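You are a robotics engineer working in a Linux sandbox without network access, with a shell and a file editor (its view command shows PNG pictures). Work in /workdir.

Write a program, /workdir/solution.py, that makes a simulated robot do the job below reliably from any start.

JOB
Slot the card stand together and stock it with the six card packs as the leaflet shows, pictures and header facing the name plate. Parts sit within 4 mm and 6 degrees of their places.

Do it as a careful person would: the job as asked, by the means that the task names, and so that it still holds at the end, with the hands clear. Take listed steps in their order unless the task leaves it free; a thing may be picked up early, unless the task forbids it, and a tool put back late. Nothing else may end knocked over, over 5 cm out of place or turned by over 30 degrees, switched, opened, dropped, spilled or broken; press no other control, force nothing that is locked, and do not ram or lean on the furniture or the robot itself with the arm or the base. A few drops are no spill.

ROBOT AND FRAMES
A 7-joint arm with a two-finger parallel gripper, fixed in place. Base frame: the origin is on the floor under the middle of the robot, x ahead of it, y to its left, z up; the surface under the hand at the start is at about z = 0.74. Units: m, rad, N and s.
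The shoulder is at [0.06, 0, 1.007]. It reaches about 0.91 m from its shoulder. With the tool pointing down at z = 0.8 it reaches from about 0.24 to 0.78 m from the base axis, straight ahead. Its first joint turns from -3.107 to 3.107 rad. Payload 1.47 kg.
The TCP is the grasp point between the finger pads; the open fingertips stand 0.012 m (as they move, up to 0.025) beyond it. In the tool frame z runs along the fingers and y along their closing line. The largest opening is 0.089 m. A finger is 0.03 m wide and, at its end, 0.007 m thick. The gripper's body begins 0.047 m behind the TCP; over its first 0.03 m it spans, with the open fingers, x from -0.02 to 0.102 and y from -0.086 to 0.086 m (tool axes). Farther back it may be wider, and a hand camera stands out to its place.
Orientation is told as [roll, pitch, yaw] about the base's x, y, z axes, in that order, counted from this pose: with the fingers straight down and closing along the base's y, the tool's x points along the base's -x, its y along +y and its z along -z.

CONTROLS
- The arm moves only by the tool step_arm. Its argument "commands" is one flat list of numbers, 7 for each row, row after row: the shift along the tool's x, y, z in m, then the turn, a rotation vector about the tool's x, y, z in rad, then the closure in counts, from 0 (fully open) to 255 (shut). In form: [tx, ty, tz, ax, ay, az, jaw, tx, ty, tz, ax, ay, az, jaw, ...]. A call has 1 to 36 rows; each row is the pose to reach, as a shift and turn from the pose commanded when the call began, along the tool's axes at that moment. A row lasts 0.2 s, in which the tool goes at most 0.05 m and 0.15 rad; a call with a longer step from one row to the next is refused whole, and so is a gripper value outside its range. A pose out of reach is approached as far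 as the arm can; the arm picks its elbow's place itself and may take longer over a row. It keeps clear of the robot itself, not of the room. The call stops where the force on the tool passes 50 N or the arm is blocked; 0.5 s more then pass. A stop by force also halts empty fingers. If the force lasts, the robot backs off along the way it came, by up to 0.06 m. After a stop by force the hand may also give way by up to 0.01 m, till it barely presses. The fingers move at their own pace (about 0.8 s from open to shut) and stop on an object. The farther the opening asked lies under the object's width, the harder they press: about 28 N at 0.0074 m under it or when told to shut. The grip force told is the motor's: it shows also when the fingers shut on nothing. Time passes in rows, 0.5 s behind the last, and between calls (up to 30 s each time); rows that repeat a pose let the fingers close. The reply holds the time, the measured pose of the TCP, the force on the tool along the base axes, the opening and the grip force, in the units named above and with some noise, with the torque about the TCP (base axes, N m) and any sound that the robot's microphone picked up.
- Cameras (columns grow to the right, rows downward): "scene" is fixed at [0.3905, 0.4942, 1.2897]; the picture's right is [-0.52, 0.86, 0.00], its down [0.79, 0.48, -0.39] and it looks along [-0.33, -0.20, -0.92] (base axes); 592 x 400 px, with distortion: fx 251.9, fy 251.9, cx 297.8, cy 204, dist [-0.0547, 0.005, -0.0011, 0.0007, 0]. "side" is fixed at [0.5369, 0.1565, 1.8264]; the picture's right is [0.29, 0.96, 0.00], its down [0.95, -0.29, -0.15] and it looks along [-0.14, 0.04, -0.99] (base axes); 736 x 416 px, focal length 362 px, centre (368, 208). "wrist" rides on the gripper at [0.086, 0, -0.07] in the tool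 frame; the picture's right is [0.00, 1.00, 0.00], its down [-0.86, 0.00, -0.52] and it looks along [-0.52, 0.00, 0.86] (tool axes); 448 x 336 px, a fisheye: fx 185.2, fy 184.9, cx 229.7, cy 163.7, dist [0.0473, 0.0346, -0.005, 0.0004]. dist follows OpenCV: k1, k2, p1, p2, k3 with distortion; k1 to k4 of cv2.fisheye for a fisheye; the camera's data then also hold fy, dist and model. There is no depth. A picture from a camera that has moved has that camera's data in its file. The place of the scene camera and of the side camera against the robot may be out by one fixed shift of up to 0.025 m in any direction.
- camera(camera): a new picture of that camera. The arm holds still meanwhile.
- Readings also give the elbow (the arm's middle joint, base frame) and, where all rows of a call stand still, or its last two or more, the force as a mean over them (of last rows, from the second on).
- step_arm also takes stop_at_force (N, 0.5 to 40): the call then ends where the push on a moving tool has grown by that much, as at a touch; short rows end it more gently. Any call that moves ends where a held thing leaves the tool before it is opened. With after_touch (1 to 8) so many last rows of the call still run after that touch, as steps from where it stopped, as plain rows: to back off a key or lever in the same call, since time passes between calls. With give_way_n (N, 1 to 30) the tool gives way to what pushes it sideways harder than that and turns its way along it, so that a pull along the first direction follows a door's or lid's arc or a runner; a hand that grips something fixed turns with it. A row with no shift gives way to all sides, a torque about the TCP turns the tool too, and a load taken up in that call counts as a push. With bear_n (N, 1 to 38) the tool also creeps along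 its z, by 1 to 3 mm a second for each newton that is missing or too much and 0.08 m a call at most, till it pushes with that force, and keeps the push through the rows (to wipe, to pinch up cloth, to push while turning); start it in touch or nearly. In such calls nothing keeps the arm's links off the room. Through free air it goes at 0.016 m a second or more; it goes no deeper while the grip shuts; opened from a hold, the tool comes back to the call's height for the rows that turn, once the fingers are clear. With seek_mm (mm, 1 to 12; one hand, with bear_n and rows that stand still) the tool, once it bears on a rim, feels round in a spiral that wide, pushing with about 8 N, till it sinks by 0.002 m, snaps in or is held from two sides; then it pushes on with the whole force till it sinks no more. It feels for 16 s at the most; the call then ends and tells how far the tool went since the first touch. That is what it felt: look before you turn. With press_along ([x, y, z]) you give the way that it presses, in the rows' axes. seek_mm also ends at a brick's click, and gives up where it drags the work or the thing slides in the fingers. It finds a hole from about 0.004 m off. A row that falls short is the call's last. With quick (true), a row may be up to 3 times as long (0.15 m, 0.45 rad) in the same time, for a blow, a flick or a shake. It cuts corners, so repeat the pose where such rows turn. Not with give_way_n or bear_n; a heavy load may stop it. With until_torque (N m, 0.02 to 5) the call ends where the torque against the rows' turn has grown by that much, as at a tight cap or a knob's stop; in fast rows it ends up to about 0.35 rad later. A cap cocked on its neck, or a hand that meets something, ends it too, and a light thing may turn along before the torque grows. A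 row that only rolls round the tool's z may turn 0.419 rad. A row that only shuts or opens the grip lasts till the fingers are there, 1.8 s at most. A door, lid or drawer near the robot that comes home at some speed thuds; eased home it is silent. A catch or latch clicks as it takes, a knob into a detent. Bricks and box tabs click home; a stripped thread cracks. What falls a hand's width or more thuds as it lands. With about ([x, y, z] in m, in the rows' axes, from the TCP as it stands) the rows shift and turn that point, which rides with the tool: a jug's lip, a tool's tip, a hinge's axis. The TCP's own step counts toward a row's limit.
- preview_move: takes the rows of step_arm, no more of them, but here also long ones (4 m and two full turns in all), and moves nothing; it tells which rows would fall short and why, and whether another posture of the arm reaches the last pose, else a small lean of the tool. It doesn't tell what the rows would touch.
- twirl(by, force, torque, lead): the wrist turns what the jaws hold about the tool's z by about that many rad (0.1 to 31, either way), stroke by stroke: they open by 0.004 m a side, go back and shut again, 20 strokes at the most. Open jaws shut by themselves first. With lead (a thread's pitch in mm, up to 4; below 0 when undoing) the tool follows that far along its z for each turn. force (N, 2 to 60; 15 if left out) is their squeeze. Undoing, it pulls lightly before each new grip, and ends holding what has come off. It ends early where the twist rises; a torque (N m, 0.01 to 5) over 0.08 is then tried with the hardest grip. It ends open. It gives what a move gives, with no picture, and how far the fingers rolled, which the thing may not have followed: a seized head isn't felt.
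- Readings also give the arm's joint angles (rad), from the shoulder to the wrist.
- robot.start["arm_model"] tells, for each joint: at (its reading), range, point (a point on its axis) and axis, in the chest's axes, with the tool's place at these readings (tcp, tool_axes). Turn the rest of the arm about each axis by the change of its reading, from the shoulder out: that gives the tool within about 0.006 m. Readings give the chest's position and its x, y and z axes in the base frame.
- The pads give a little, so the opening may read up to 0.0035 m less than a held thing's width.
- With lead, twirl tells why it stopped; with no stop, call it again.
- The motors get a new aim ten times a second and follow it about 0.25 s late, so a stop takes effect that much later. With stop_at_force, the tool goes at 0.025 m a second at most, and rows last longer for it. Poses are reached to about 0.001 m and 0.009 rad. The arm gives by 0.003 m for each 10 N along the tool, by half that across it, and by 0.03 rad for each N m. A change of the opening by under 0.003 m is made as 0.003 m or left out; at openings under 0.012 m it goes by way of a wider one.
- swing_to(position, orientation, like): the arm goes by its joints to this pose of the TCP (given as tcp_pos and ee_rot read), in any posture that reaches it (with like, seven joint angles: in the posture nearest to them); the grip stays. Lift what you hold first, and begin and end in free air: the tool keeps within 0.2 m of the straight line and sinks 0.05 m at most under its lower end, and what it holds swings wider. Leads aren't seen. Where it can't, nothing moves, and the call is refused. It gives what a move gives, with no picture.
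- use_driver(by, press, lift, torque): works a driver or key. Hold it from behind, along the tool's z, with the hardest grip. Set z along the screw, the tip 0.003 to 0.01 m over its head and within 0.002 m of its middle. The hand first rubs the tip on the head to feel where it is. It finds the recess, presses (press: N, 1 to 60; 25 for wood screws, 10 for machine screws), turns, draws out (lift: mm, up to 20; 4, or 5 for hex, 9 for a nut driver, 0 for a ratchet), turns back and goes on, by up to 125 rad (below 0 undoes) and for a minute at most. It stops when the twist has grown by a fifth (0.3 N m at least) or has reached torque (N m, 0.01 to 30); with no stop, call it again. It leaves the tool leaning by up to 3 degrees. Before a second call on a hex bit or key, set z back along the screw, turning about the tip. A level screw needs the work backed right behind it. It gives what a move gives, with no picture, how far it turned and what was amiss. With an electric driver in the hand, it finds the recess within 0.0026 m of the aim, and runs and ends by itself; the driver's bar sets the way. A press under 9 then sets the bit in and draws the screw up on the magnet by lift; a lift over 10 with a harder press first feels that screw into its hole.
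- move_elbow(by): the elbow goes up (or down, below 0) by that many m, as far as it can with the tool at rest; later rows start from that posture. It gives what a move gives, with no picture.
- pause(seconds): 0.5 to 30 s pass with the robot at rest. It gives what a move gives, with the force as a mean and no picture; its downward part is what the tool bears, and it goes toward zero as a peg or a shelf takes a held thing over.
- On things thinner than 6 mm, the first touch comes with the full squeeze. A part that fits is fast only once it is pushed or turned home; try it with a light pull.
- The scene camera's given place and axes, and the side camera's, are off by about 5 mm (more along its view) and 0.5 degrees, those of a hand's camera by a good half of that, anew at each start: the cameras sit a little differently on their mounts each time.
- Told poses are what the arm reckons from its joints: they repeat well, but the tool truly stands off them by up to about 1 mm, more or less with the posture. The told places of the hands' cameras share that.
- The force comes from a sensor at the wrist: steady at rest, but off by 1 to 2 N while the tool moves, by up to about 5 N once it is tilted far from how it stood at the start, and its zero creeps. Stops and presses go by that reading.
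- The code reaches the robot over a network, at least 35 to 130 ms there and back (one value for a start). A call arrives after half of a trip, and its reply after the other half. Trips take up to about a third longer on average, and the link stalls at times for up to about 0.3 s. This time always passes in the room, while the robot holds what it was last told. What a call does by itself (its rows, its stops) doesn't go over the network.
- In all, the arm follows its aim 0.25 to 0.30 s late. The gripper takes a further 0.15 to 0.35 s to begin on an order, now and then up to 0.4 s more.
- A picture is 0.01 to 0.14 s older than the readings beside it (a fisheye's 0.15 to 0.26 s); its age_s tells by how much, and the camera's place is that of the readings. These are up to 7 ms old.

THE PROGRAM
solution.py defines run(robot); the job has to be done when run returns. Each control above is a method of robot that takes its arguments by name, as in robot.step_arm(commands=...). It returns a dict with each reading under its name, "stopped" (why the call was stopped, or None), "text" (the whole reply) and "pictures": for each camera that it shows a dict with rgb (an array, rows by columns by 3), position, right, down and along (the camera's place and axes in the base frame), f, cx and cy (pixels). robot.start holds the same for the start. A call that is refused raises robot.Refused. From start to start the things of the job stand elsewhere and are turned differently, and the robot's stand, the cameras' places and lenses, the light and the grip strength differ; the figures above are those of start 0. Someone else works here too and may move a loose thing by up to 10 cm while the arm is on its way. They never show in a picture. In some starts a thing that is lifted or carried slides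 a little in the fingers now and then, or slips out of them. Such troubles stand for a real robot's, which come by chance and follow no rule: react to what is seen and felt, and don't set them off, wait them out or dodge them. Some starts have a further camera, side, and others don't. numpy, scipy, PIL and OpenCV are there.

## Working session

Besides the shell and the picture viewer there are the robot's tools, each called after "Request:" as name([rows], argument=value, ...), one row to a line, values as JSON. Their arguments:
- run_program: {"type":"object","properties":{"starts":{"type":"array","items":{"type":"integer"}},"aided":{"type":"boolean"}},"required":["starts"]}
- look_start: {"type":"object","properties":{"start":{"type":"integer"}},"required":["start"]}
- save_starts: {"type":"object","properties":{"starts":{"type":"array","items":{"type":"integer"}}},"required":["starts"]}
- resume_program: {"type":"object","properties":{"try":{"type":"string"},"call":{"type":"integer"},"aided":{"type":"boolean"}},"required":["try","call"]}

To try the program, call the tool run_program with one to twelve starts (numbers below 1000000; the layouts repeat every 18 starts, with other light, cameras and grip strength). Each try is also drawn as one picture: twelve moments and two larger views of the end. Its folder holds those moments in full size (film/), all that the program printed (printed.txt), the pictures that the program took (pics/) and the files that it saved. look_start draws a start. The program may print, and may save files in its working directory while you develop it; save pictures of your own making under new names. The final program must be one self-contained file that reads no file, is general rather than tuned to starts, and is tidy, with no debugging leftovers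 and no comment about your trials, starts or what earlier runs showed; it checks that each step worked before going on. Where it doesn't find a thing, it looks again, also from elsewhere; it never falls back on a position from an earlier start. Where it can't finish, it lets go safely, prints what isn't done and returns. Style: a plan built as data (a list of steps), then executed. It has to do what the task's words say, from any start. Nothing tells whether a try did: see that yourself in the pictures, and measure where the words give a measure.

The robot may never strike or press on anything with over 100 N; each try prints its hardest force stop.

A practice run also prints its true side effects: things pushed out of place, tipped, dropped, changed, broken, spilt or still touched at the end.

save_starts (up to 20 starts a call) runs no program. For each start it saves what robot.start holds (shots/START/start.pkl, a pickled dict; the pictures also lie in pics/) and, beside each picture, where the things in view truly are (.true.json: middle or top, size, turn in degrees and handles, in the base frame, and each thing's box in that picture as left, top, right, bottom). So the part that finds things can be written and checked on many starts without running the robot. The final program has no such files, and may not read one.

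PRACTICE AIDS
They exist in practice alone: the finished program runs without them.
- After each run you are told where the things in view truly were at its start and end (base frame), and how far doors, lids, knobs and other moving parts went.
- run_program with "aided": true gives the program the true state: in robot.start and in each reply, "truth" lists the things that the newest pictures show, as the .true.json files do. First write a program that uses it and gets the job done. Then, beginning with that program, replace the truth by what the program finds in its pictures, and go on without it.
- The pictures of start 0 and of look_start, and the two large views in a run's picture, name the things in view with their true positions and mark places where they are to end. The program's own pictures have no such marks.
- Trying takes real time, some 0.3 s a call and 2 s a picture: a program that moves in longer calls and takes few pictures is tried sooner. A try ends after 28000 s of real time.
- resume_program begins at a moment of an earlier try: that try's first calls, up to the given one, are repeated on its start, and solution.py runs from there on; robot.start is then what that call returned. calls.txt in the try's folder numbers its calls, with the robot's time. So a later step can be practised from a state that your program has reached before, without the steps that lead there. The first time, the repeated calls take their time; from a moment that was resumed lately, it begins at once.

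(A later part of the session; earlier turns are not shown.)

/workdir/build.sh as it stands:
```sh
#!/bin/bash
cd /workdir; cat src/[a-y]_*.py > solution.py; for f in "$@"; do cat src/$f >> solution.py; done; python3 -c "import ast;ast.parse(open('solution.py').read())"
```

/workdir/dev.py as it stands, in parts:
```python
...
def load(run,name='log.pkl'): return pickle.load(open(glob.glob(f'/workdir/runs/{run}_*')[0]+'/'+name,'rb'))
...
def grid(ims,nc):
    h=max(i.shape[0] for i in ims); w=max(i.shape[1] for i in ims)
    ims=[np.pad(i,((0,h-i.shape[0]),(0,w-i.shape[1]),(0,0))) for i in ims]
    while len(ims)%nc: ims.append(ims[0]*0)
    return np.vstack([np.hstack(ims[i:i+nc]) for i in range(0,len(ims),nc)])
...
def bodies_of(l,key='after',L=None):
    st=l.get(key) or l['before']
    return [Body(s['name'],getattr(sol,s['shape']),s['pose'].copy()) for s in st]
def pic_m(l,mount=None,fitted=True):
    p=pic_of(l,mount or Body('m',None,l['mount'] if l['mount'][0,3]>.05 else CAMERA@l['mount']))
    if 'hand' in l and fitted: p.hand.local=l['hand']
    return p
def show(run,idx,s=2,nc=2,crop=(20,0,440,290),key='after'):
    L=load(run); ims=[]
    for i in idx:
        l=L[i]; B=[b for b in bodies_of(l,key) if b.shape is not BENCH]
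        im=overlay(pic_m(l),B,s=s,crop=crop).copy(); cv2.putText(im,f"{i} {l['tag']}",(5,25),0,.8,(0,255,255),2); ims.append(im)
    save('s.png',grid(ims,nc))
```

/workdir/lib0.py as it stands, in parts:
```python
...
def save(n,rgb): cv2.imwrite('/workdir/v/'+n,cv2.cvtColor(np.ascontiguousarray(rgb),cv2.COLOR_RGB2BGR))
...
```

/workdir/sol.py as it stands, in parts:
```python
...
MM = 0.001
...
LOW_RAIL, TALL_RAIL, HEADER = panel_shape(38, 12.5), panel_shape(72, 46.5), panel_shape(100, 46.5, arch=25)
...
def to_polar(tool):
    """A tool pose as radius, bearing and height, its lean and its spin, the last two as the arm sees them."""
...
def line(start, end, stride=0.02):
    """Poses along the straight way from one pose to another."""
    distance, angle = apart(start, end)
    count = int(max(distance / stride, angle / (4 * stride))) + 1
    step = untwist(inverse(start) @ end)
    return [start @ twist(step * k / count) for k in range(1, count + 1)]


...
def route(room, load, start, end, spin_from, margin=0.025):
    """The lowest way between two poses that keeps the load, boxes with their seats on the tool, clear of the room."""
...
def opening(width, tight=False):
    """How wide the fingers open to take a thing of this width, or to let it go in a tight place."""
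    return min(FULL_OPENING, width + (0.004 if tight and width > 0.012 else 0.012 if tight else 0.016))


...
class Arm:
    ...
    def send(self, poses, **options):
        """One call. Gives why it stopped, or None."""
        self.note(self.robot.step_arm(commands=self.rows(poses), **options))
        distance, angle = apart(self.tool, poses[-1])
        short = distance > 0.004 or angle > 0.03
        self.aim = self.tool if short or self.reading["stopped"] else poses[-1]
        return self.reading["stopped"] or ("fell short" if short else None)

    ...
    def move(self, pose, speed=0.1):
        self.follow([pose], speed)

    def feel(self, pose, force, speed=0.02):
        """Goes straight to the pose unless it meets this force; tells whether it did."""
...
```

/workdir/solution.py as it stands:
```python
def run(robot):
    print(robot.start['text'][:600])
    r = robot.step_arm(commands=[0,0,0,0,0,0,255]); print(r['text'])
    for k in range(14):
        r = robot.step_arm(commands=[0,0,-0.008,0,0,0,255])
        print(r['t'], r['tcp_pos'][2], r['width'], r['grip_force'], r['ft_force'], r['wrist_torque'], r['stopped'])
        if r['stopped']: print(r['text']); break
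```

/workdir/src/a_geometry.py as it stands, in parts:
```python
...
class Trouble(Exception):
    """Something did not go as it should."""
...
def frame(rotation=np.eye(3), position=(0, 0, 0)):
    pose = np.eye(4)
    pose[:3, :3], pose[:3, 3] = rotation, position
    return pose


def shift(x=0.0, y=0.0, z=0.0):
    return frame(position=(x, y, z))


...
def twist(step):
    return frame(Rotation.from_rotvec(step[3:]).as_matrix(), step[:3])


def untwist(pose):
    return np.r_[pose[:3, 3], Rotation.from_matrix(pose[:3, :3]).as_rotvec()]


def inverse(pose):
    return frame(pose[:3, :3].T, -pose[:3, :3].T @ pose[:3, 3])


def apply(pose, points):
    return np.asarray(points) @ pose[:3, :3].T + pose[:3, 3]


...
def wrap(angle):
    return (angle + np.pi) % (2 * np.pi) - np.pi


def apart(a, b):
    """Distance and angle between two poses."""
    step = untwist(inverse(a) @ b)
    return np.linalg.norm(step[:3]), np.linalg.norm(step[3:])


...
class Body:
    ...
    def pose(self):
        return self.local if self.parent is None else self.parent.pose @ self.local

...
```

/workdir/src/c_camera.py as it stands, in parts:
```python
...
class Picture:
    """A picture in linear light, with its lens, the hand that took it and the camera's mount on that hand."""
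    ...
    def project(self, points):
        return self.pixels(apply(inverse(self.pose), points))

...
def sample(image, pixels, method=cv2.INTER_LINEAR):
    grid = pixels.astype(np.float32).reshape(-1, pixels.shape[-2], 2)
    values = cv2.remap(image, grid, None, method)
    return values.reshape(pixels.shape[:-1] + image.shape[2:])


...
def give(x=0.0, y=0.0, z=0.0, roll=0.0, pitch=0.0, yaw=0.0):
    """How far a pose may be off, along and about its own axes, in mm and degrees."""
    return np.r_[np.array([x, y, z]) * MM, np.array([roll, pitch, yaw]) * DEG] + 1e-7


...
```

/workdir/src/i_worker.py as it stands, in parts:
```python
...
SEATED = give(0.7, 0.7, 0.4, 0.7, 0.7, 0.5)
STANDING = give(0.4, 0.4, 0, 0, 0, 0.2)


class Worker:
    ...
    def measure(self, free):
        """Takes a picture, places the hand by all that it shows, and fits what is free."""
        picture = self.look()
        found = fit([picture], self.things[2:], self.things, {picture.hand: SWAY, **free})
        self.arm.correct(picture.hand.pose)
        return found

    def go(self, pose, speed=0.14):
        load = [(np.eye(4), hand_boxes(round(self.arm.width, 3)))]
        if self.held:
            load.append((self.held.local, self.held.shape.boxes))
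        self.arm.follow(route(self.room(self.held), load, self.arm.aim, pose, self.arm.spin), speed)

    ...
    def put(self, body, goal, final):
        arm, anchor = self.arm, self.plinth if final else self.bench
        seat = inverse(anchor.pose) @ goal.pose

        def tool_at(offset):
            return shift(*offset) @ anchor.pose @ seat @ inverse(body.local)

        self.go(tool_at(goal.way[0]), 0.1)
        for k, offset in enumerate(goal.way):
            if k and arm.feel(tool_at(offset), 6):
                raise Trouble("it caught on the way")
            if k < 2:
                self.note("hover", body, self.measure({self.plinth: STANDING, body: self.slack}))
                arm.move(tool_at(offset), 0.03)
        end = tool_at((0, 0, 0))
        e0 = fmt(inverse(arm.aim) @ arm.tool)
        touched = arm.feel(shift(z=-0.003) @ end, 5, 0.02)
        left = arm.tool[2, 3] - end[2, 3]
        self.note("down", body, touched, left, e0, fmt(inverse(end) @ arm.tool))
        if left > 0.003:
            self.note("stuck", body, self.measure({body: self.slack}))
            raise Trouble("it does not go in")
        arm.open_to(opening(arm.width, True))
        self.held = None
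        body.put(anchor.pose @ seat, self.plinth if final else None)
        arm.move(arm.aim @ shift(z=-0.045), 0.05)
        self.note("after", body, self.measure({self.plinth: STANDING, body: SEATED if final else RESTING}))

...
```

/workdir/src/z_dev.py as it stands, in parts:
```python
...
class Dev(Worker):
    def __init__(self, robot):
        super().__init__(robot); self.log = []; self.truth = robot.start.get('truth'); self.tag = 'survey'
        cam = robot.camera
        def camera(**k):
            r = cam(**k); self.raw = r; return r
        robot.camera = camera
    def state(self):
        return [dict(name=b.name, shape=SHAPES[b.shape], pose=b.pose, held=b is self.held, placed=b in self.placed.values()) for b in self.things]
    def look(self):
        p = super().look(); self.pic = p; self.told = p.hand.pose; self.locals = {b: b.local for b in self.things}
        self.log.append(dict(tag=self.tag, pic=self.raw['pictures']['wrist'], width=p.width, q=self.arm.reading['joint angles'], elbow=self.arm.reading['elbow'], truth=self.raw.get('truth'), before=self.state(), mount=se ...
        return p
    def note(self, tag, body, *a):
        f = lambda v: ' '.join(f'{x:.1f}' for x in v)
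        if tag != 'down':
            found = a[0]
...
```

Request:
resume_program(try="011_start5", call=28, aided=true)

```text
start 5: the program ran to its end; ended at 61 s after 8 calls; force stops 0; side effects: none; picture: runs/012_start5/film.png
truly, at the start (base frame, m): stand plinth middle [0.395, 0.319, 0.755], turned -155.0 degrees; stepped side middle [0.259, 0.5, 0.824], turned -135.0 degrees; stepped side middle [0.303, 0.543, 0.824], turned -135.0 degrees; low rail middle [0.163, 0.403, 0.771], turned -45.0 degrees; tall rail middle [0.194, 0.435, 0.788], turned -45.0 degrees; tall rail middle [0.226, 0.467, 0.788], turned -45.0 degrees; header panel middle [0.339, 0.58, 0.814], turned -45.0 degrees; divided shelf middle [0.63, 0.2, 0.772], turned 146.0 degrees; strawberry card pack middle [0.52, 0.138, 0.784], turned -42.0 degrees; strawberry card pack middle [0.615, -0.035, 0.784], turned 113.0 degrees; divided shelf middle [0.704, 0.237, 0.772], turned -45.0 degrees; sunflower card pack middle [0.789, 0.26, 0.784], turned -92.0 degrees; sunflower card pack middle [0.474, 0.092, 0.784], turned -49.0 degrees; divided shelf middle [0.523, 0.41, 0.772], turned -45.0 degrees; rose card pack middle [0.566, 0.184, 0.784], turned -42.0 degrees; rose card pack middle [0.73, 0.078, 0.784], turned -153.0 degrees
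truly, at the end (base frame, m): stand plinth middle [0.395, 0.319, 0.755], turned -155.0 degrees; stepped side middle [0.256, 0.496, 0.824], turned -135.0 degrees; stepped side middle [0.303, 0.543, 0.824], turned -135.0 degrees; low rail middle [0.163, 0.403, 0.771], turned -45.0 degrees; tall rail middle [0.194, 0.435, 0.788], turned -45.0 degrees; tall rail middle [0.226, 0.467, 0.788], turned -45.0 degrees; header panel middle [0.339, 0.58, 0.814], turned -45.0 degrees; divided shelf middle [0.63, 0.2, 0.772], turned 146.0 degrees; strawberry card pack middle [0.52, 0.138, 0.784], turned -42.0 degrees; strawberry card pack middle [0.615, -0.035, 0.784], turned 113.0 degrees; divided shelf middle [0.704, 0.237, 0.772], turned -45.0 degrees; sunflower card pack middle [0.789, 0.26, 0.784], turned -92.0 degrees; sunflower card pack middle [0.474, 0.092, 0.784], turned -49.0 degrees; divided shelf middle [0.523, 0.41, 0.772], turned -45.0 degrees; rose card pack middle [0.566, 0.184, 0.784], turned -42.0 degrees; rose card pack middle [0.73, 0.078, 0.784], turned -153.0 degrees
taken
t: 55.9
tcp_pos: [0.2739, 0.4878, 0.8696]
ee_rot: [-0.002, 0.009, -0.78]
ft_force: [0.7, 0.7, 0.6]
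mean force: [0.68, 0.76, 0.4]
wrist_torque: [0.08, -0.1, -0.08]
width: 0.0048
grip_force: 26.8
joint angles: [0.38, 0.461, 0.866, 1.915, -0.415, 0.956, -0.922]
elbow: [0.194, 0.0972, 1.2541]
joints allow a turn about the tool's z of: [4.189, -2.443]
chest position: [0.0001, 0.0001, 1.0069]
chest axes: [[1.0, 0.0, 0.0], [0.0, 1.0, 0.0], [0.0, 0.0, 1.0]]
56.7 0.8777 0.0048 26.8 [0.8, 0.9, -0.4] [0.02, -0.02, -0.06] None
57.6 0.8855 0.0048 27.0 [0.0, -0.1, -0.3] [0.01, -0.01, -0.01] None
58.4 0.8941 0.0048 26.5 [0.6, 0.0, 0.0] [0.0, 0.08, 0.0] None
59.3 0.9017 0.0048 26.7 [0.2, -0.2, 0.0] [0.02, 0.02, 0.0] None
60.1 0.9101 0.0048 27.0 [0.2, 0.2, -0.2] [-0.04, 0.01, 0.0] None
61.0 0.9179 0.0 15.0 [0.7, -0.2, 0.3] [0.03, 0.08, 0.0] None
61.4 0.918 0.0 23.0 [0.7, -0.3, -0.2] [0.03, 0.09, 0.0] stopped in row 1: the held thing left the tool; the commanded pose is now the measured one
t: 61.4
tcp_pos: [0.2747, 0.4877, 0.918]
ee_rot: [-0.007, 0.009, -0.777]
ft_force: [0.7, -0.3, -0.2]
wrist_torque: [0.03, 0.09, 0.0]
width: 0.0
grip_force: 23.0
joint angles: [0.346, 0.391, 0.913, 1.854, -0.339, 1.068, -0.976]
elbow: [0.179, 0.0871, 1.2659]
joints allow a turn about the tool's z of: [4.189, -2.443]
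chest position: [0.0001, 0.0001, 1.0069]
chest axes: [[1.0, 0.0, 0.0], [0.0, 1.0, 0.0], [0.0, 0.0, 1.0]]
stopped in row 1: the held thing left the tool; the commanded pose is now the measured one
```

```bash
cd /workdir
cat > src/z_x.py <<'E'

np.set_printoptions(suppress=True, precision=2, linewidth=200)
def fmt(T): v = untwist(T); return np.r_[v[:3]/MM, v[3:]/DEG].round(2)
def run(robot):
    robot.start = robot.step_arm(commands=[0,0,-.02,0,0,0,190])
    arm = Arm(robot); arm.jaw = 190; T0 = arm.aim
    rng = np.random.default_rng(1)
    for k in range(5):
        T = T0 @ twist(rng.normal(size=6) * (.02,.02,.005,.1,.1,.5))
        arm.move(T); print('move', fmt(inverse(T) @ arm.tool))
        arm.send([arm.aim]); print(' wait', fmt(inverse(T) @ arm.tool))
        for j in range(3):
            arm.aim = arm.tool
            arm.send([T]); print('  fix', fmt(inverse(T) @ arm.tool))
        for j in range(2):
            T = T @ shift(z=.012); arm.feel(T, 6); print('  down', fmt(inverse(T) @ arm.tool))
E
./build.sh z_x.py
```

```text
(no output)
```

Request:
resume_program(try="011_start5", call=20, aided=true)

```text
start 5: the program ran to its end; ended at 81 s after 36 calls; force stops 0; side effects: none; picture: runs/013_start5/film.png
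truly, at the start (base frame, m): stand plinth middle [0.395, 0.319, 0.755], turned -155.0 degrees; stepped side middle [0.259, 0.5, 0.824], turned -135.0 degrees; stepped side middle [0.303, 0.543, 0.824], turned -135.0 degrees; low rail middle [0.163, 0.403, 0.771], turned -45.0 degrees; tall rail middle [0.194, 0.435, 0.788], turned -45.0 degrees; tall rail middle [0.226, 0.467, 0.788], turned -45.0 degrees; header panel middle [0.339, 0.58, 0.814], turned -45.0 degrees; divided shelf middle [0.63, 0.2, 0.772], turned 146.0 degrees; strawberry card pack middle [0.52, 0.138, 0.784], turned -42.0 degrees; strawberry card pack middle [0.615, -0.035, 0.784], turned 113.0 degrees; divided shelf middle [0.704, 0.237, 0.772], turned -45.0 degrees; sunflower card pack middle [0.789, 0.26, 0.784], turned -92.0 degrees; sunflower card pack middle [0.474, 0.092, 0.784], turned -49.0 degrees; divided shelf middle [0.523, 0.41, 0.772], turned -45.0 degrees; rose card pack middle [0.566, 0.184, 0.784], turned -42.0 degrees; rose card pack middle [0.73, 0.078, 0.784], turned -153.0 degrees
truly, at the end (base frame, m): stand plinth middle [0.395, 0.319, 0.755], turned -155.0 degrees; stepped side middle [0.259, 0.5, 0.824], turned -135.0 degrees; stepped side middle [0.303, 0.543, 0.824], turned -135.0 degrees; low rail middle [0.163, 0.403, 0.771], turned -45.0 degrees; tall rail middle [0.194, 0.435, 0.788], turned -45.0 degrees; tall rail middle [0.226, 0.467, 0.788], turned -45.0 degrees; header panel middle [0.339, 0.58, 0.814], turned -45.0 degrees; divided shelf middle [0.63, 0.2, 0.772], turned 146.0 degrees; strawberry card pack middle [0.52, 0.138, 0.784], turned -42.0 degrees; strawberry card pack middle [0.615, -0.035, 0.784], turned 113.0 degrees; divided shelf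 middle [0.704, 0.237, 0.772], turned -45.0 degrees; sunflower card pack middle [0.789, 0.26, 0.784], turned -92.0 degrees; sunflower card pack middle [0.474, 0.092, 0.784], turned -49.0 degrees; divided shelf middle [0.523, 0.41, 0.772], turned -45.0 degrees; rose card pack middle [0.566, 0.184, 0.784], turned -42.0 degrees; rose card pack middle [0.73, 0.078, 0.784], turned -153.0 degrees
move [ 0.05 -0.6  -0.13 -0.11  0.21  0.17]
 wait [-0.14 -0.62 -0.2  -0.11  0.21  0.17]
  fix [ 0.01  1.22 -0.07  0.14 -0.21  0.22]
  fix [-0.43 -0.84  0.42  0.05  0.34 -0.3 ]
  fix [ 0.62  0.4   0.    0.16 -0.2   0.16]
  down [ 0.51  0.16 -0.26  0.16 -0.2   0.16]
  down [ 0.24  0.3   0.45  0.16 -0.2   0.16]
move [ 0.71  0.9  -0.1  -0.04  0.03  0.18]
 wait [ 0.88  0.61 -0.26 -0.03  0.02  0.12]
  fix [-0.4  -0.41  0.49 -0.03  0.02  0.12]
  fix [-0.26 -0.52 -0.6  -0.03  0.02  0.12]
  fix [ 0.51  0.1   0.78  0.02 -0.03 -0.38]
  down [ 0.08  0.96  0.04 -0.01 -0.03 -0.27]
  down [ 0.66  0.24  0.23 -0.01 -0.03 -0.27]
move [-0.48  0.51  0.06  0.15 -0.29 -0.3 ]
 wait [-0.41  0.56  0.18  0.13 -0.29 -0.19]
  fix [ 0.55  0.31  0.25  0.13 -0.29 -0.19]
  fix [-0.75 -0.58 -0.05 -0.24  0.26  0.23]
  fix [ 0.62 -0.13  0.04 -0.04  0.39 -0.15]
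  down [ 0.8  -0.46 -0.22 -0.04  0.39 -0.15]
  down [ 0.79 -0.52  0.22  0.24  0.22 -0.16]
move [-0.01 -0.51 -0.3   0.06  0.13 -0.14]
 wait [ 0.52 -0.68 -0.32  0.13  0.01 -0.19]
  fix [-0.24  0.31  0.65  0.04  0.03  0.24]
  fix [-0.09  0.31 -0.68  0.1   0.01 -0.24]
  fix [ 0.26 -0.97  0.87 -0.11  0.09  0.35]
  down [ 0.04  0.01  0.55 -0.11  0.09  0.35]
  down [ 0.45  0.11  0.26 -0.11  0.09  0.35]
move [ 0.32 -0.32  0.31 -0.25 -0.01 -0.04]
 wait [ 0.32 -0.32  0.31 -0.28 -0.02  0.07]
  fix [-0.2   0.47  0.27  0.05 -0.26  0.11]
  fix [ 0.51 -0.37  0.04  0.05  0.37  0.17]
  fix [-0.37  0.33 -0.2   0.15 -0.27 -0.34]
  down [-0.15  0.15 -0.09  0.15 -0.21 -0.34]
  down [ 0.12  0.4   0.17  0.15 -0.21 -0.34]
```

```bash
cd /workdir
cat > src/g_arm.py <<'E'


# ---------------------------------------------------------------- the arm

class Arm:
    """Moves the tool and keeps track of where it was told to be (aim) and where it is (tool)."""

    def __init__(self, robot):
        self.robot, self.reading = robot, robot.start
        self.jaw, self.correction = 0.0, np.eye(4)
        self.aim = self.tool

    @property
    def told(self):
        return frame(Rotation.from_euler("xyz", self.reading["ee_rot"]).as_matrix(), self.reading["tcp_pos"]) @ DOWN

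    @property
    def tool(self):
        return self.correction @ self.told

    @property
    def width(self):
        return self.reading["width"]

    @property
    def spin(self):
        """The wrist's spin as in to_polar, but counted on past half a turn where the last joint is."""
        joint = -self.reading["joint angles"][6]
        return joint + wrap(to_polar(self.aim)[5] - joint)

    def correct(self, tool):
        """Takes note of where the tool truly is."""
        self.aim = tool @ inverse(self.tool) @ self.aim
        self.correction = tool @ inverse(self.told)

    def send(self, poses, **options):
        """One call. Gives why it stopped, or None."""
        back = inverse(self.aim)
        rows = [float(value) for pose in poses for value in (*untwist(back @ pose), self.jaw)]
        self.reading = self.robot.step_arm(commands=rows, **options)
        distance, angle = apart(self.tool, poses[-1])
        stopped = self.reading["stopped"] or ("it fell short" if distance > 0.005 or angle > 0.04 else None)
        self.aim = self.tool if stopped else poses[-1]
        if stopped and "left the tool" in stopped:
            raise Trouble("it slipped out of the fingers")
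        return stopped

    def follow(self, poses, speed):
        """Goes through the poses, easing in and out, at most at this speed in m/s."""
        poses = [self.aim, *poses]
        steps = [untwist(inverse(a) @ b) for a, b in zip(poses, poses[1:])]
        marks = np.cumsum([0] + [max(np.linalg.norm(s[:3]), 0.2 * np.linalg.norm(s[3:]), 1e-6) for s in steps])
        stride, at, k, rows = 0.0, 0.0, 0, []
        while at < marks[-1]:
            stride = min(0.2 * speed, 0.028, stride + 0.006, 0.003 + np.sqrt(0.01 * (marks[-1] - at)))
            at = min(at + stride, marks[-1])
            k = min(np.searchsorted(marks, at, "right"), len(steps)) - 1
            rows.append(poses[k] @ twist(steps[k] * (at - marks[k]) / (marks[k + 1] - marks[k])))
        rows.append(poses[-1])
        for first in range(0, len(rows), 36):
            stopped = self.send(rows[first:first + 36])
            if stopped:
                raise Trouble(f"a move stopped: {stopped}")

    def move(self, pose, speed=0.06):
        self.follow([pose], speed)

    def feel(self, pose, force, speed=0.025):
        """Goes straight to the pose unless it meets this force; tells whether it did."""
        poses = line(self.aim, pose, 0.2 * speed)
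        return any(self.send(poses[first:first + 36], stop_at_force=force) for first in range(0, len(poses), 36))

    def open_to(self, width):
        self.jaw = float(np.clip(255 * (1 - width / FULL_OPENING), 0, 255))
        self.send([self.aim] * 2)

    def look(self, mount):
        return Picture(self.robot.camera(camera="wrist")["pictures"]["wrist"], mount, self.width)
E
python3 - <<'E'
s=open('/workdir/src/i_worker.py').read()
s=s.replace('''        self.arm.follow(route(''','''        self.arm.correct(self.arm.told)
        self.arm.follow(route(''')
i=s.index("        self.go(tool_at(goal.way[0]), 0.1)"); j=s.index("        arm.open_to(opening(arm.width, True))")
s=s[:i]+'''        def goes_down(nudge):
            for k, offset in enumerate(goal.way):
                if k and arm.feel(tool_at(offset + nudge), 5):
                    return False
                if k < 2:
                    self.note("hover", body, self.measure({self.plinth: STANDING, body: self.slack}))
                    arm.move(tool_at(offset + nudge), 0.03)
            touched = arm.feel(tool_at(nudge - 0.003 * Z), 5, 0.02)
            left = arm.tool[2, 3] - tool_at(nudge)[2, 3]
            self.note("down", body, touched, left, fmt(inverse(tool_at(nudge)) @ arm.tool))
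            return left < 0.006

        self.go(tool_at(goal.way[0]), 0.1)
        for nudge in NUDGES:
            if goes_down(anchor.pose[:3, :2] @ nudge * MM):
                break
            arm.move(shift(z=tool_at(goal.way[0])[2, 3] - arm.aim[2, 3]) @ arm.aim, 0.04)
        else:
            raise Trouble("it does not go in")
'''+s[j:]
s=s.replace('''STANDING = give(0.4, 0.4, 0, 0, 0, 0.2)
''','''STANDING = give(0.4, 0.4, 0, 0, 0, 0.2)
NUDGES = ((0, 0), (0, 0), (0.9, 0), (-0.9, 0), (0, 1), (0, -1), (0.9, 1), (-0.9, -1), (0.9, -1), (-0.9, 1))
''')
open('/workdir/src/i_worker.py','w').write(s)
s=open('/workdir/src/z_dev.py').read()
s=s.replace('''        robot.camera = camera
''','''        robot.camera = camera
        st = robot.step_arm; seen = set()
        def step_arm(**k):
            r = st(**k); lines = [x for x in r['text'].split('\\n') if not any(x.startswith(y) for y in ('t:', 'tcp_pos', 'ee_rot', 'ft_force', 'mean force', 'wrist_t', 'width', 'grip_f', 'joint', 'elbow', 'chest'))]
            key = ''.join(c for c in ' '.join(lines) if not c.isdigit())
            if key not in seen or 'heard' in key: seen.add(key); print('  >>', r['t'], lines, r['stopped'])
            return r
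        robot.step_arm = step_arm
''')
open('/workdir/src/z_dev.py','w').write(s)
E
./build.sh z_dev.py
```

```text
(no output)
```

Request:
run_program(starts=[11], aided=true)

```text
start 11: the program ran to its end; ended at 527 s after 253 calls; force stops 0; side effects: none; picture: runs/014_start11/film.png
truly, at the start (base frame, m): stand plinth middle [0.493, 0.207, 0.755], turned -138.0 degrees; stepped side middle [0.371, 0.399, 0.824], turned -134.0 degrees; stepped side middle [0.414, 0.443, 0.824], turned -134.0 degrees; low rail middle [0.276, 0.301, 0.771], turned -44.0 degrees; tall rail middle [0.307, 0.333, 0.788], turned -44.0 degrees; tall rail middle [0.339, 0.365, 0.788], turned -44.0 degrees; header panel middle [0.45, 0.48, 0.814], turned -44.0 degrees; divided shelf middle [0.797, 0.093, 0.772], turned 125.0 degrees; strawberry card pack middle [0.636, 0.04, 0.784], turned -41.0 degrees; strawberry card pack middle [0.634, -0.113, 0.784], turned -38.0 degrees; divided shelf middle [0.801, 0.178, 0.772], turned 140.0 degrees; sunflower card pack middle [0.771, 0.023, 0.784], turned -41.0 degrees; sunflower card pack middle [0.591, -0.006, 0.784], turned -48.0 degrees; divided shelf middle [0.663, 0.293, 0.772], turned 132.0 degrees; rose card pack middle [0.699, 0.075, 0.784], turned -112.0 degrees; rose card pack middle [0.813, -0.064, 0.784], turned -65.0 degrees
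truly, at the end (base frame, m): stand plinth middle [0.493, 0.207, 0.755], turned -138.0 degrees; stepped side middle [0.554, 0.26, 0.825], turned -139.0 degrees; stepped side middle [0.432, 0.153, 0.825], turned -139.0 degrees; low rail middle [0.458, 0.246, 0.786], turned 42.0 degrees; tall rail middle [0.481, 0.219, 0.803], turned -138.0 degrees; tall rail middle [0.505, 0.193, 0.837], turned -138.0 degrees; header panel middle [0.528, 0.167, 0.897], turned -138.0 degrees; divided shelf middle [0.517, 0.18, 0.864], turned 42.0 degrees; strawberry card pack middle [0.501, 0.26, 0.813], turned -138.0 degrees; strawberry card pack middle [0.634, -0.113, 0.784], turned -38.0 degrees; divided shelf middle [0.47, 0.232, 0.796], turned 42.0 degrees; sunflower card pack middle [0.459, 0.179, 0.847], turned -139.0 degrees; sunflower card pack middle [0.526, 0.235, 0.847], turned -138.0 degrees; divided shelf middle [0.493, 0.206, 0.83], turned 42.0 degrees; rose card pack middle [0.485, 0.152, 0.881], turned -138.0 degrees; rose card pack middle [0.55, 0.209, 0.881], turned -139.0 degrees
 rose pack 1.00/95 d[-0.4 1.2 1.0 -0.5 0.2 -0.1] hand[0.2 -0.3 1.3] header:0.4
53 t376 pick rose pack 1.00/118 d[-0.3 -0.3 0.1 0.1 -0.0 0.1] hand[0.1 0.0 0.1] 
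53 t379 down rose pack False 0.0 [-0.2 0.3 0.3 -0.0 0.2 0.4]
54 t381 held rose pack 0.87/103 d[0.6 -0.2 0.0 -0.0 0.0 -0.1] hand[0.4 0.2 -0.2] 
55 t390 hover rose pack 0.86/102 d[0.1 -0.1 0.4 -0.5 -0.0 0.0] hand[0.6 -0.6 0.9] header:0.6
55 t395 down rose pack True 2.2 [0.2 0.5 -2.2 -0.2 0.0 -0.3]
56 t399 after rose pack 0.93/87 d[-0.8 1.2 0.6 -1.0 -0.3 0.1] hand[0.5 -0.4 1.8] header:0.4,shelf:0.5
57 t411 pick sunflower pack 1.00/121 d[-0.1 0.2 -0.0 -0.0 -0.0 0.1] hand[-0.6 0.2 1.2] header:0.7,sunflower pack:0.7
57 t414 down sunflower pack False 0.0 [1.8 -0.4 0.2 -0.0 0.1 0.4]
58 t416 held sunflower pack 0.88/102 d[0.4 1.8 -0.3 0.2 0.1 -0.1] hand[-0.4 0.0 0.9] plinth:0.7,sunflower pack:0.6
59 t433 hover sunflower pack 0.84/97 d[0.2 0.1 -0.1 -0.3 -0.1 0.0] hand[0.3 -0.1 0.9] header:0.5
59 t438 down sunflower pack True 2.7 [-1.3 -0.0 -2.7 0.0 0.2 0.3]
60 t442 after sunflower pack 0.93/87 d[0.1 1.2 0.5 -0.5 0.1 -0.2] hand[0.2 -0.6 2.2] left side:0.6
61 t454 pick sunflower pack 0.98/130 d[0.9 -0.1 0.1 0.2 0.1 0.0] hand[-0.1 -0.6 0.4] tall rail:0.1,tall rail:0.2
61 t457 down sunflower pack False 0.0 [0.4 0.2 -0.2 0.1 0.2 -0.0]
62 t459 held sunflower pack 0.96/121 d[-0.3 1.5 -0.4 -0.1 0.1 -0.1] hand[0.2 -1.6 -0.4] 
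63 t476 hover sunflower pack 0.71/90 d[-0.0 0.4 -2.1 0.4 -0.2 0.0] hand[0.3 -0.8 1.3] header:0.2,shelf:0.6,shelf:0.7
63 t481 down sunflower pack True 4.8 [-1.5 -0.2 -4.6 0.1 -0.1 0.2]
64 t484 after sunflower pack 1.00/92 d[0.1 -0.4 0.2 0.5 -0.1 0.1] hand[0.4 -0.6 1.6] shelf:0.7,shelf:0.6
65 t496 pick strawberry pack 1.00/120 d[0.5 -0.6 -0.1 0.1 -0.0 -0.2] hand[-0.2 -0.5 1.0] plinth:0.5
65 t500 down strawberry pack False 0.0 [-1.0 0.3 -0.5 -0.0 0.0 -0.2]
66 t502 held strawberry pack 0.74/82 d[0.0 -0.5 -0.7 -0.4 -0.1 -0.0] hand[0.1 -1.3 1.7] plinth:0.5
67 t519 hover strawberry pack 0.91/100 d[-1.5 -0.3 0.1 0.1 0.2 0.1] hand[0.6 -0.4 1.0] header:0.5,shelf:0.7
67 t524 down strawberry pack True 3.3 [0.6 -0.2 -3.3 -0.1 0.0 -0.3]
68 t527 after strawberry pack 0.95/90 d[1.3 0.9 0.3 -0.2 0.1 0.0] hand[0.3 -0.5 2.0] left side:0.6,shelf:0.5,shelf:0.6
, line 916, in carry_out
    body, grip, goal, final = self.choose(step)
                              ~~~~~~~~~~~^^^^^^
  File "solution.py", line 859, in choose
    raise Trouble("no such part can be reached")
<run_path>.Trouble: no such part can be reached
```

```bash
cd /workdir && head -n 62 runs/014_start11/printed.txt | cut -c1-200; python3 -c "
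from dev import *
show('014',[39,40,55,56,63,68])"
```

```text
  >> 2.0 [] None
mount [-3.3  0.6 -4.1  0.3  0.1  0.2] [0.99 0.95 0.9  0.87 0.89 0.9  0.94 1.   0.96 0.95 0.91 0.97 0.97 0.98 0.98 0.98 0.96]
10 t54 pick left side 0.94/143 d[0.2 0.2 0.1 -0.2 -0.2 -0.0] hand[0.3 0.2 -0.2] 
10 t57 down left side False 0.0 [0.2 0.0 0.6 0.2 0.0 -0.0]
11 t59 held left side 0.93/67 d[-0.0 0.4 0.4 -0.1 -0.1 0.0] hand[0.3 0.2 0.2] 
12 t67 hover left side 0.95/62 d[0.0 0.0 0.2 0.0 -0.1 -0.2] hand[0.2 -0.2 0.1] 
  >> 70.6 ["stopped in row 6: the force on the tool changed by as much as was asked; the commanded pose now lies on the row's line, as far along as the tool got"] stopped in row 6: the force on the to
12 t71 down left side True -0.2 [-1.3 0.2 0.2 0.3 0.1 0.2]
13 t74 after left side 0.94/141 d[0.4 0.3 0.1 -0.4 0.0 0.1] hand[-0.3 0.0 -0.2] 
14 t79 pick right side 0.88/111 d[0.3 0.2 0.1 -0.2 -0.1 0.4] hand[0.1 0.2 -0.1] low rail:0.7
14 t83 down right side False 0.0 [1.0 -1.5 0.4 -0.4 -0.1 0.0]
15 t84 held right side 0.91/67 d[-0.0 0.3 0.1 -0.0 -0.1 -0.0] hand[0.7 0.4 0.1] rack:0.6
16 t92 hover right side 0.87/62 d[-0.1 0.2 0.2 -0.1 0.0 -0.0] hand[-0.3 -0.5 1.1] 
16 t95 down right side True -0.0 [-0.6 -0.1 0.0 -0.4 0.0 0.1]
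17 t98 after right side 0.89/78 d[-0.6 0.2 0.1 -0.2 -0.1 -0.1] hand[-0.5 -0.2 0.5] 
18 t107 pick low rail 0.92/123 d[-0.1 0.1 0.0 -0.0 0.1 -0.1] hand[-0.2 0.1 -0.3] 
18 t110 down low rail False 0.0 [-1.1 1.3 0.1 0.1 0.3 -0.3]
19 t112 held low rail 0.93/55 d[0.8 -0.5 0.2 0.2 0.1 -0.0] hand[-0.2 -0.1 0.4] 
20 t119 hover low rail 0.97/58 d[0.0 0.1 -0.0 -0.0 0.0 0.3] hand[-0.4 -0.2 0.4] 
20 t123 down low rail True 0.3 [-0.4 0.1 -0.3 -0.2 0.1 -0.3]
21 t126 after low rail 0.99/67 d[0.0 -0.2 -0.0 0.1 -0.0 0.1] hand[-0.4 -0.3 0.2] 
22 t132 pick tall rail 0.96/134 d[0.2 -0.4 0.0 -0.1 0.3 -0.1] hand[-0.1 -0.8 0.4] low rail:0.4
22 t135 down tall rail False 0.0 [1.4 0.1 -0.2 0.4 0.1 -0.0]
23 t137 held tall rail 1.00/57 d[1.3 0.0 -0.1 -0.0 0.3 0.1] hand[-0.2 -0.5 0.3] 
24 t145 hover tall rail 1.00/57 d[0.1 0.1 0.0 -0.1 0.0 -0.0] hand[-0.5 -0.2 0.3] 
24 t151 down tall rail True 2.0 [0.2 -0.2 -2.0 -0.1 -0.1 0.2]
25 t154 after tall rail 0.98/65 d[0.0 0.2 -0.0 -0.3 0.2 -0.0] hand[-0.4 -0.2 0.3] 
26 t160 pick tall rail 0.97/86 d[0.2 -0.4 -0.0 0.1 0.2 -0.1] hand[-0.2 -0.5 0.2] low rail:0.3
26 t163 down tall rail False 0.0 [1.1 -0.7 -0.8 -0.0 0.1 -0.0]
27 t165 held tall rail 1.00/59 d[1.0 -0.0 -0.2 0.1 0.3 -0.0] hand[-0.2 0.1 -0.3] 
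28 t173 hover tall rail 0.90/53 d[0.1 0.2 0.0 -0.1 0.0 -0.0] hand[-0.4 -0.3 0.2] 
28 t179 down tall rail True 1.8 [-0.1 -0.1 -1.8 -0.0 0.0 0.1]
29 t182 after tall rail 0.95/63 d[0.1 0.4 -0.0 -0.5 0.2 0.1] hand[-0.1 -0.3 -0.0] 
30 t188 pick header 1.00/64 d[0.0 -0.4 0.0 -0.2 -0.1 0.0] hand[-0.1 0.3 -0.7] low rail:0.3
30 t191 down header False 0.0 [1.6 -1.0 -0.1 0.2 0.3 -0.2]
31 t193 held header 0.98/50 d[0.9 0.1 -0.1 -0.1 0.4 -0.0] hand[-0.3 0.0 -0.5] low rail:0.2
32 t201 hover header 1.00/51 d[0.2 -0.0 -0.0 0.1 0.1 -0.3] hand[-0.4 -0.2 -0.1] 
32 t206 down header True 0.2 [0.6 0.4 -0.2 -0.3 0.2 0.1]
33 t210 after header 0.72/78 d[0.0 -0.5 -0.0 1.0 0.1 0.1] hand[-0.4 -0.2 -0.1] right side:0.7
34 t219 pick shelf 1.00/83 d[0.1 -0.2 0.0 -0.0 -0.1 0.0] hand[-0.5 0.3 1.3] plinth:0.4
34 t223 down shelf False 0.0 [0.9 3.3 2.5 -0.5 0.3 -0.4]
35 t224 held shelf 0.90/61 d[0.3 -1.0 1.9 -0.1 -0.5 -0.2] hand[-0.5 0.1 1.1] 
36 t241 hover shelf 0.55/77 d[-0.2 -0.4 0.7 -0.1 -0.2 -0.3] hand[0.7 -1.0 0.3] header:0.6
37 t244 hover shelf 0.73/106 d[0.3 -0.4 0.9 -0.3 0.2 0.2] hand[0.7 -0.8 0.1] header:0.3
37 t249 down shelf True 5.1 [0.3 -0.4 -5.4 0.2 0.4 -0.4]
38 t253 after shelf 1.00/13 d[0.1 -0.1 0.0 0.1 0.1 0.0] hand[0.9 -0.9 0.8] header:0.5
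39 t259 pick shelf 0.92/73 d[-0.2 1.1 0.1 0.0 0.1 0.0] hand[0.2 -0.8 0.1] low rail:0.7,header:0.2,plinth:0.7
39 t263 down shelf False 0.0 [-1.2 -0.2 0.9 0.1 -0.1 0.1]
40 t264 held shelf 0.88/90 d[-0.2 -0.4 0.0 -0.0 -0.2 0.0] hand[0.3 -1.0 0.0] low rail:0.5,tall rail:0.7,plinth:0.5
41 t274 hover shelf 0.87/85 d[0.3 -0.3 0.5 0.0 -0.2 -0.2] hand[-2.9 -0.3 0.2] left side:0.4,right side:0.5
42 t276 hover shelf 0.00/0 d[0.0 0.0 0.0 0.0 0.0 0.0] hand[-2.0 -0.6 0.6] left side:0.4,right side:0.6
42 t282 down shelf True 0.7 [-1.3 0.5 -0.6 -0.2 -0.3 -0.0]
43 t285 after shelf 0.00/0 d[0.0 0.0 0.0 0.0 0.0 0.0] hand[-2.9 0.0 -0.2] left side:0.6,right side:0.5
44 t292 pick shelf 0.98/81 d[0.0 -1.0 0.1 -0.0 -0.0 -0.0] hand[-0.7 -0.0 0.3] 
44 t296 down shelf False 0.0 [-0.0 -1.0 -1.5 0.2 0.0 -0.2]
45 t297 held shelf 0.99/153 d[0.6 1.3 0.4 -0.2 -0.2 -0.1] hand[-0.4 -0.5 0.4] 
46 t314 hover shelf 0.97/150 d[0.0 0.1 0.1 -0.1 0.2 -0.0] hand[0.9 -0.7 0.5] header:0.5
47 t316 hover shelf 0.88/142 d[0.1 0.1 0.1 0.1 0.1 -0.1] hand[0.9 -0.8 1.0] plinth:0.6
47 t322 down shelf True 1.7 [-0.2 -0.7 -1.7 -0.1 -0.1 0.1]
48 t325 after shelf 0.82/50 d[-0.4 -0.9 0.2 -0.3 0.1 0.2] hand[0.8 -0.8 0.8] shelf:0.6
49 t339 pick rose pack 0.91/122 d[0.7 -0.1 -0.1 0.0 -0.0 0.2] hand[-0.5 -0.8 0.5] 
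49 t342 down rose pack False 0.0 [-1.5 -1.3 -0.1 -0.1 0.1 -0.1]
```

View /workdir/v/s.png

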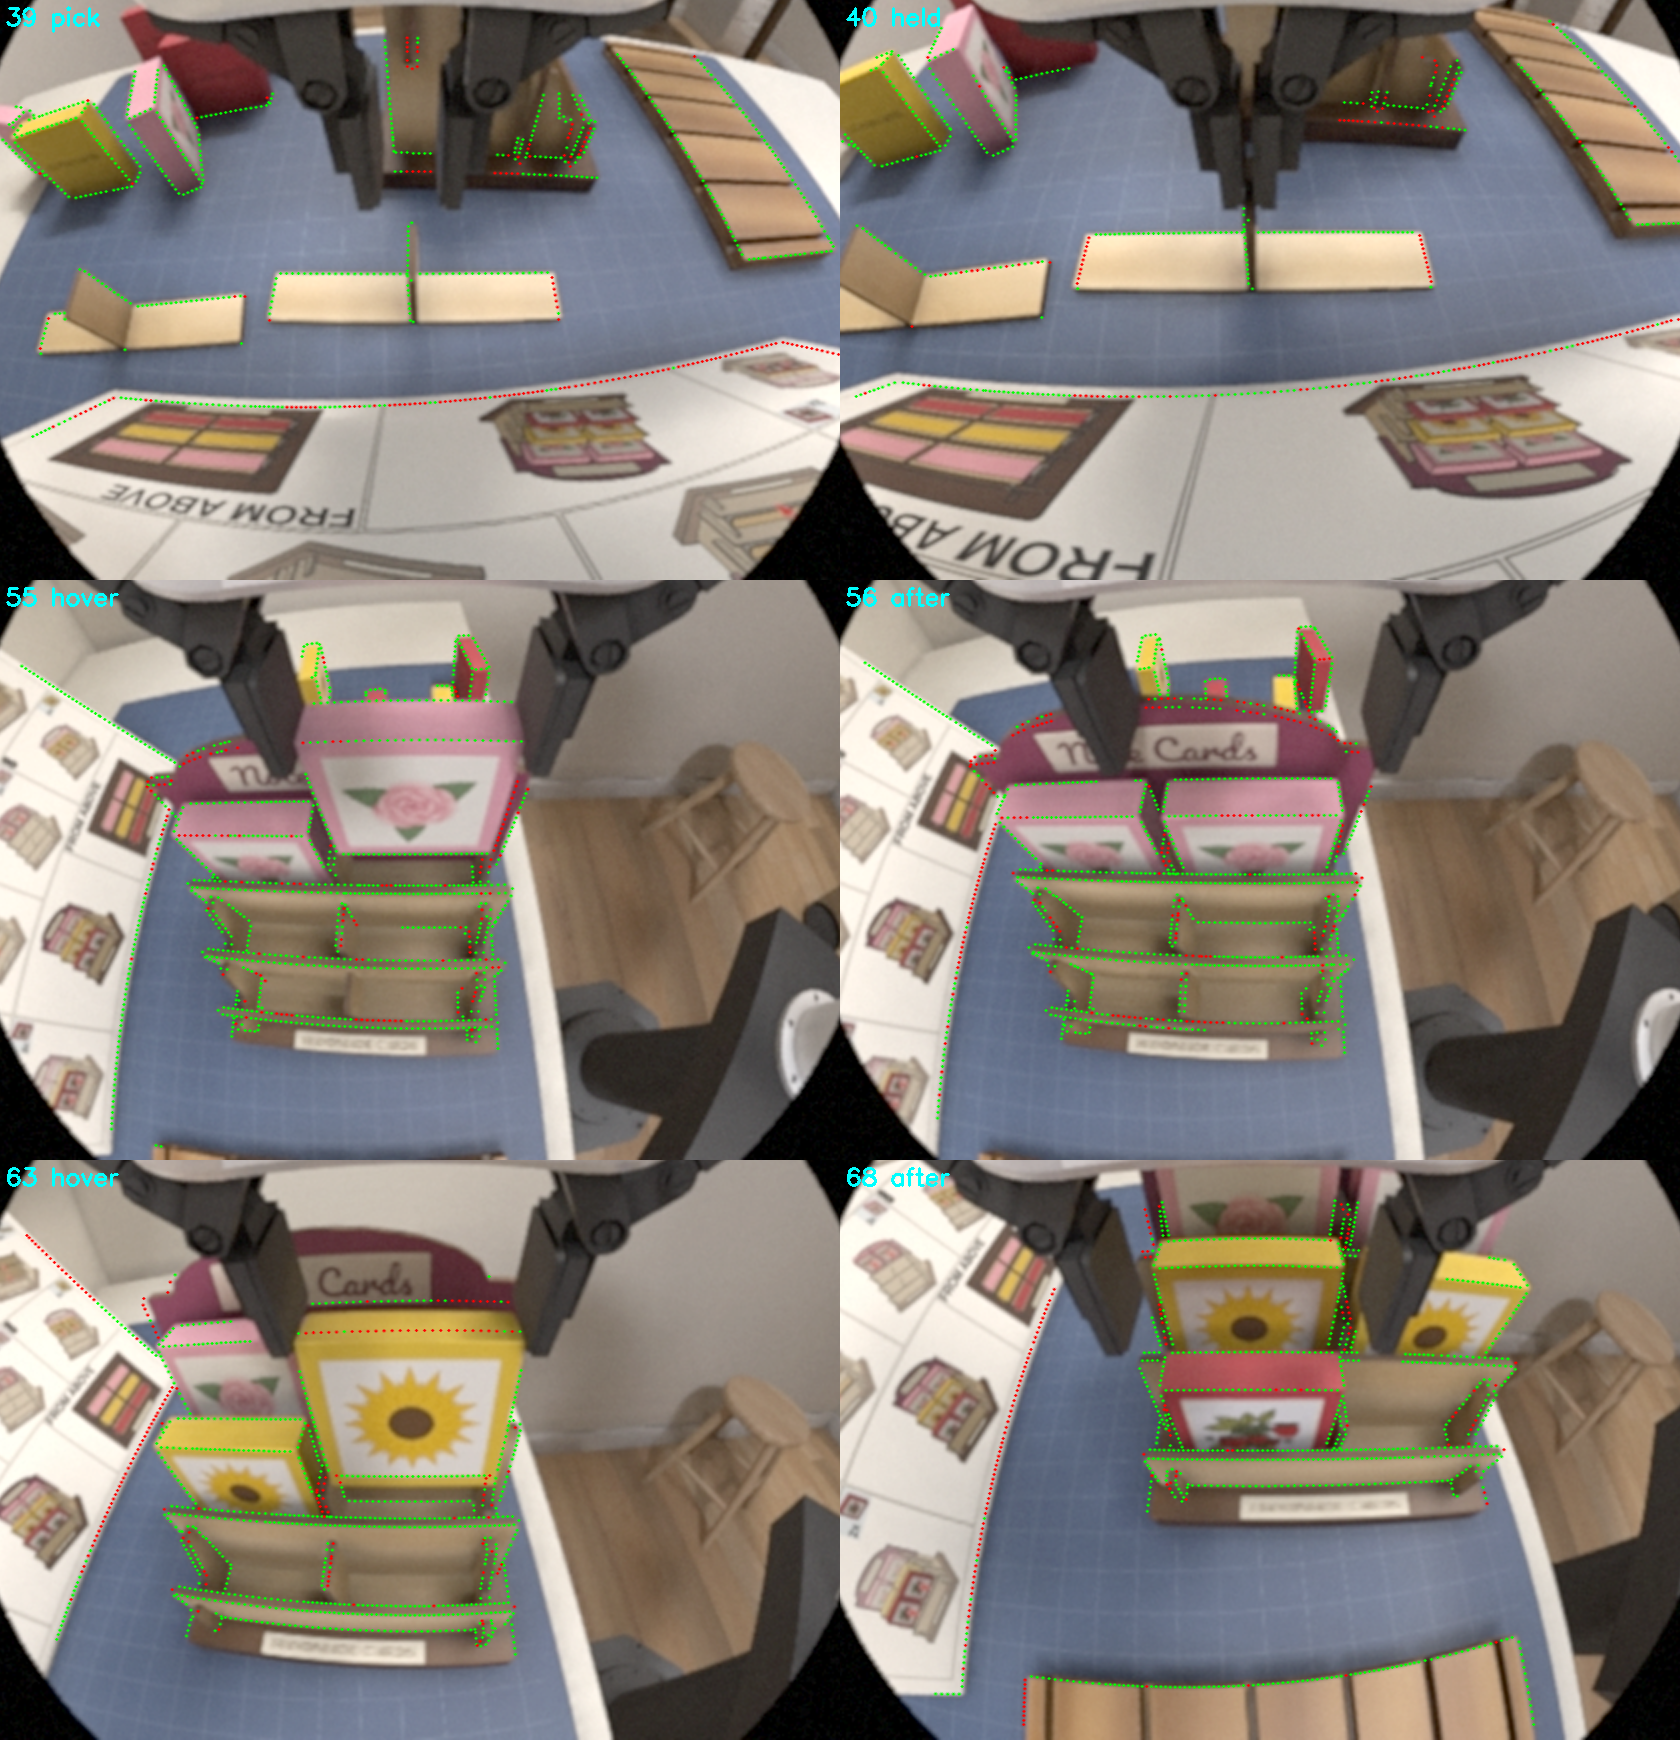

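```bash
cd /workdir
python3 - <<'E'
from dev import *
L=load('014')
print([(i,l['name'][:5],l['width']) for i,l in enumerate(L) if l['tag']=='held'])
def rv(p,pose,ex,ey,xr,yr,s=14):
    xs=np.arange(xr[0],xr[1],1/s); ys=np.arange(yr[1],yr[0],-1/s)
    P=apply(pose,(xs[None,:,None]*ex+ys[:,None,None]*ey)*MM)
    im=sample(p.rgb,p.project(P),cv2.INTER_CUBIC).clip(0); im=(np.clip(im/np.percentile(im,99),0,1)**.45*255).astype(np.uint8).copy()
    for x in np.arange(np.ceil(xr[0]/5)*5,xr[1],5):
        c=int((x-xr[0])*s)
        if x%10==0: cv2.putText(im,'%d'%x,(c-8,im.shape[0]-3),0,.35,(0,255,0))
        for y in np.arange(np.ceil(yr[0]/5)*5,yr[1],5):
            r=int((yr[1]-y)*s); cv2.circle(im,(c,r),1,(0,255,0),-1); cv2.putText(im,'%d'%y,(0,r+4),0,.35,(0,255,0))
    return im
ims=[]
l=L[45]; B=bodies_of(l); p=pic_m(l); b=B[l['index']]
ims.append(rv(p,b.pose@shift(z=.005),X,Y,(-90,90),(-25,25),8))
l=L[47]; B=bodies_of(l); p=pic_m(l); b=[b for b in B if b.shape is HEADER][0]
for i in (38,36):
  l=L[i]; p=pic_m(l)
  ims.append(rv(p,b.pose@shift(y=-.0025),X,Z,(-105,105),(85,135),7))
save('s.png',grid(ims,1))
E
```

```text
[(11, 'left ', 0.0048), (15, 'right', 0.0053), (19, 'low r', 0.0048), (23, 'tall ', 0.0048), (27, 'tall ', 0.0048), (31, 'heade', 0.0048), (35, 'shelf', 0.0041), (40, 'shelf', 0.0041), (45, 'shelf', 0.0041), (50, 'rose ', 0.0748), (54, 'rose ', 0.0748), (58, 'sunfl', 0.0748), (62, 'sunfl', 0.0748), (66, 'straw', 0.0724)]
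```

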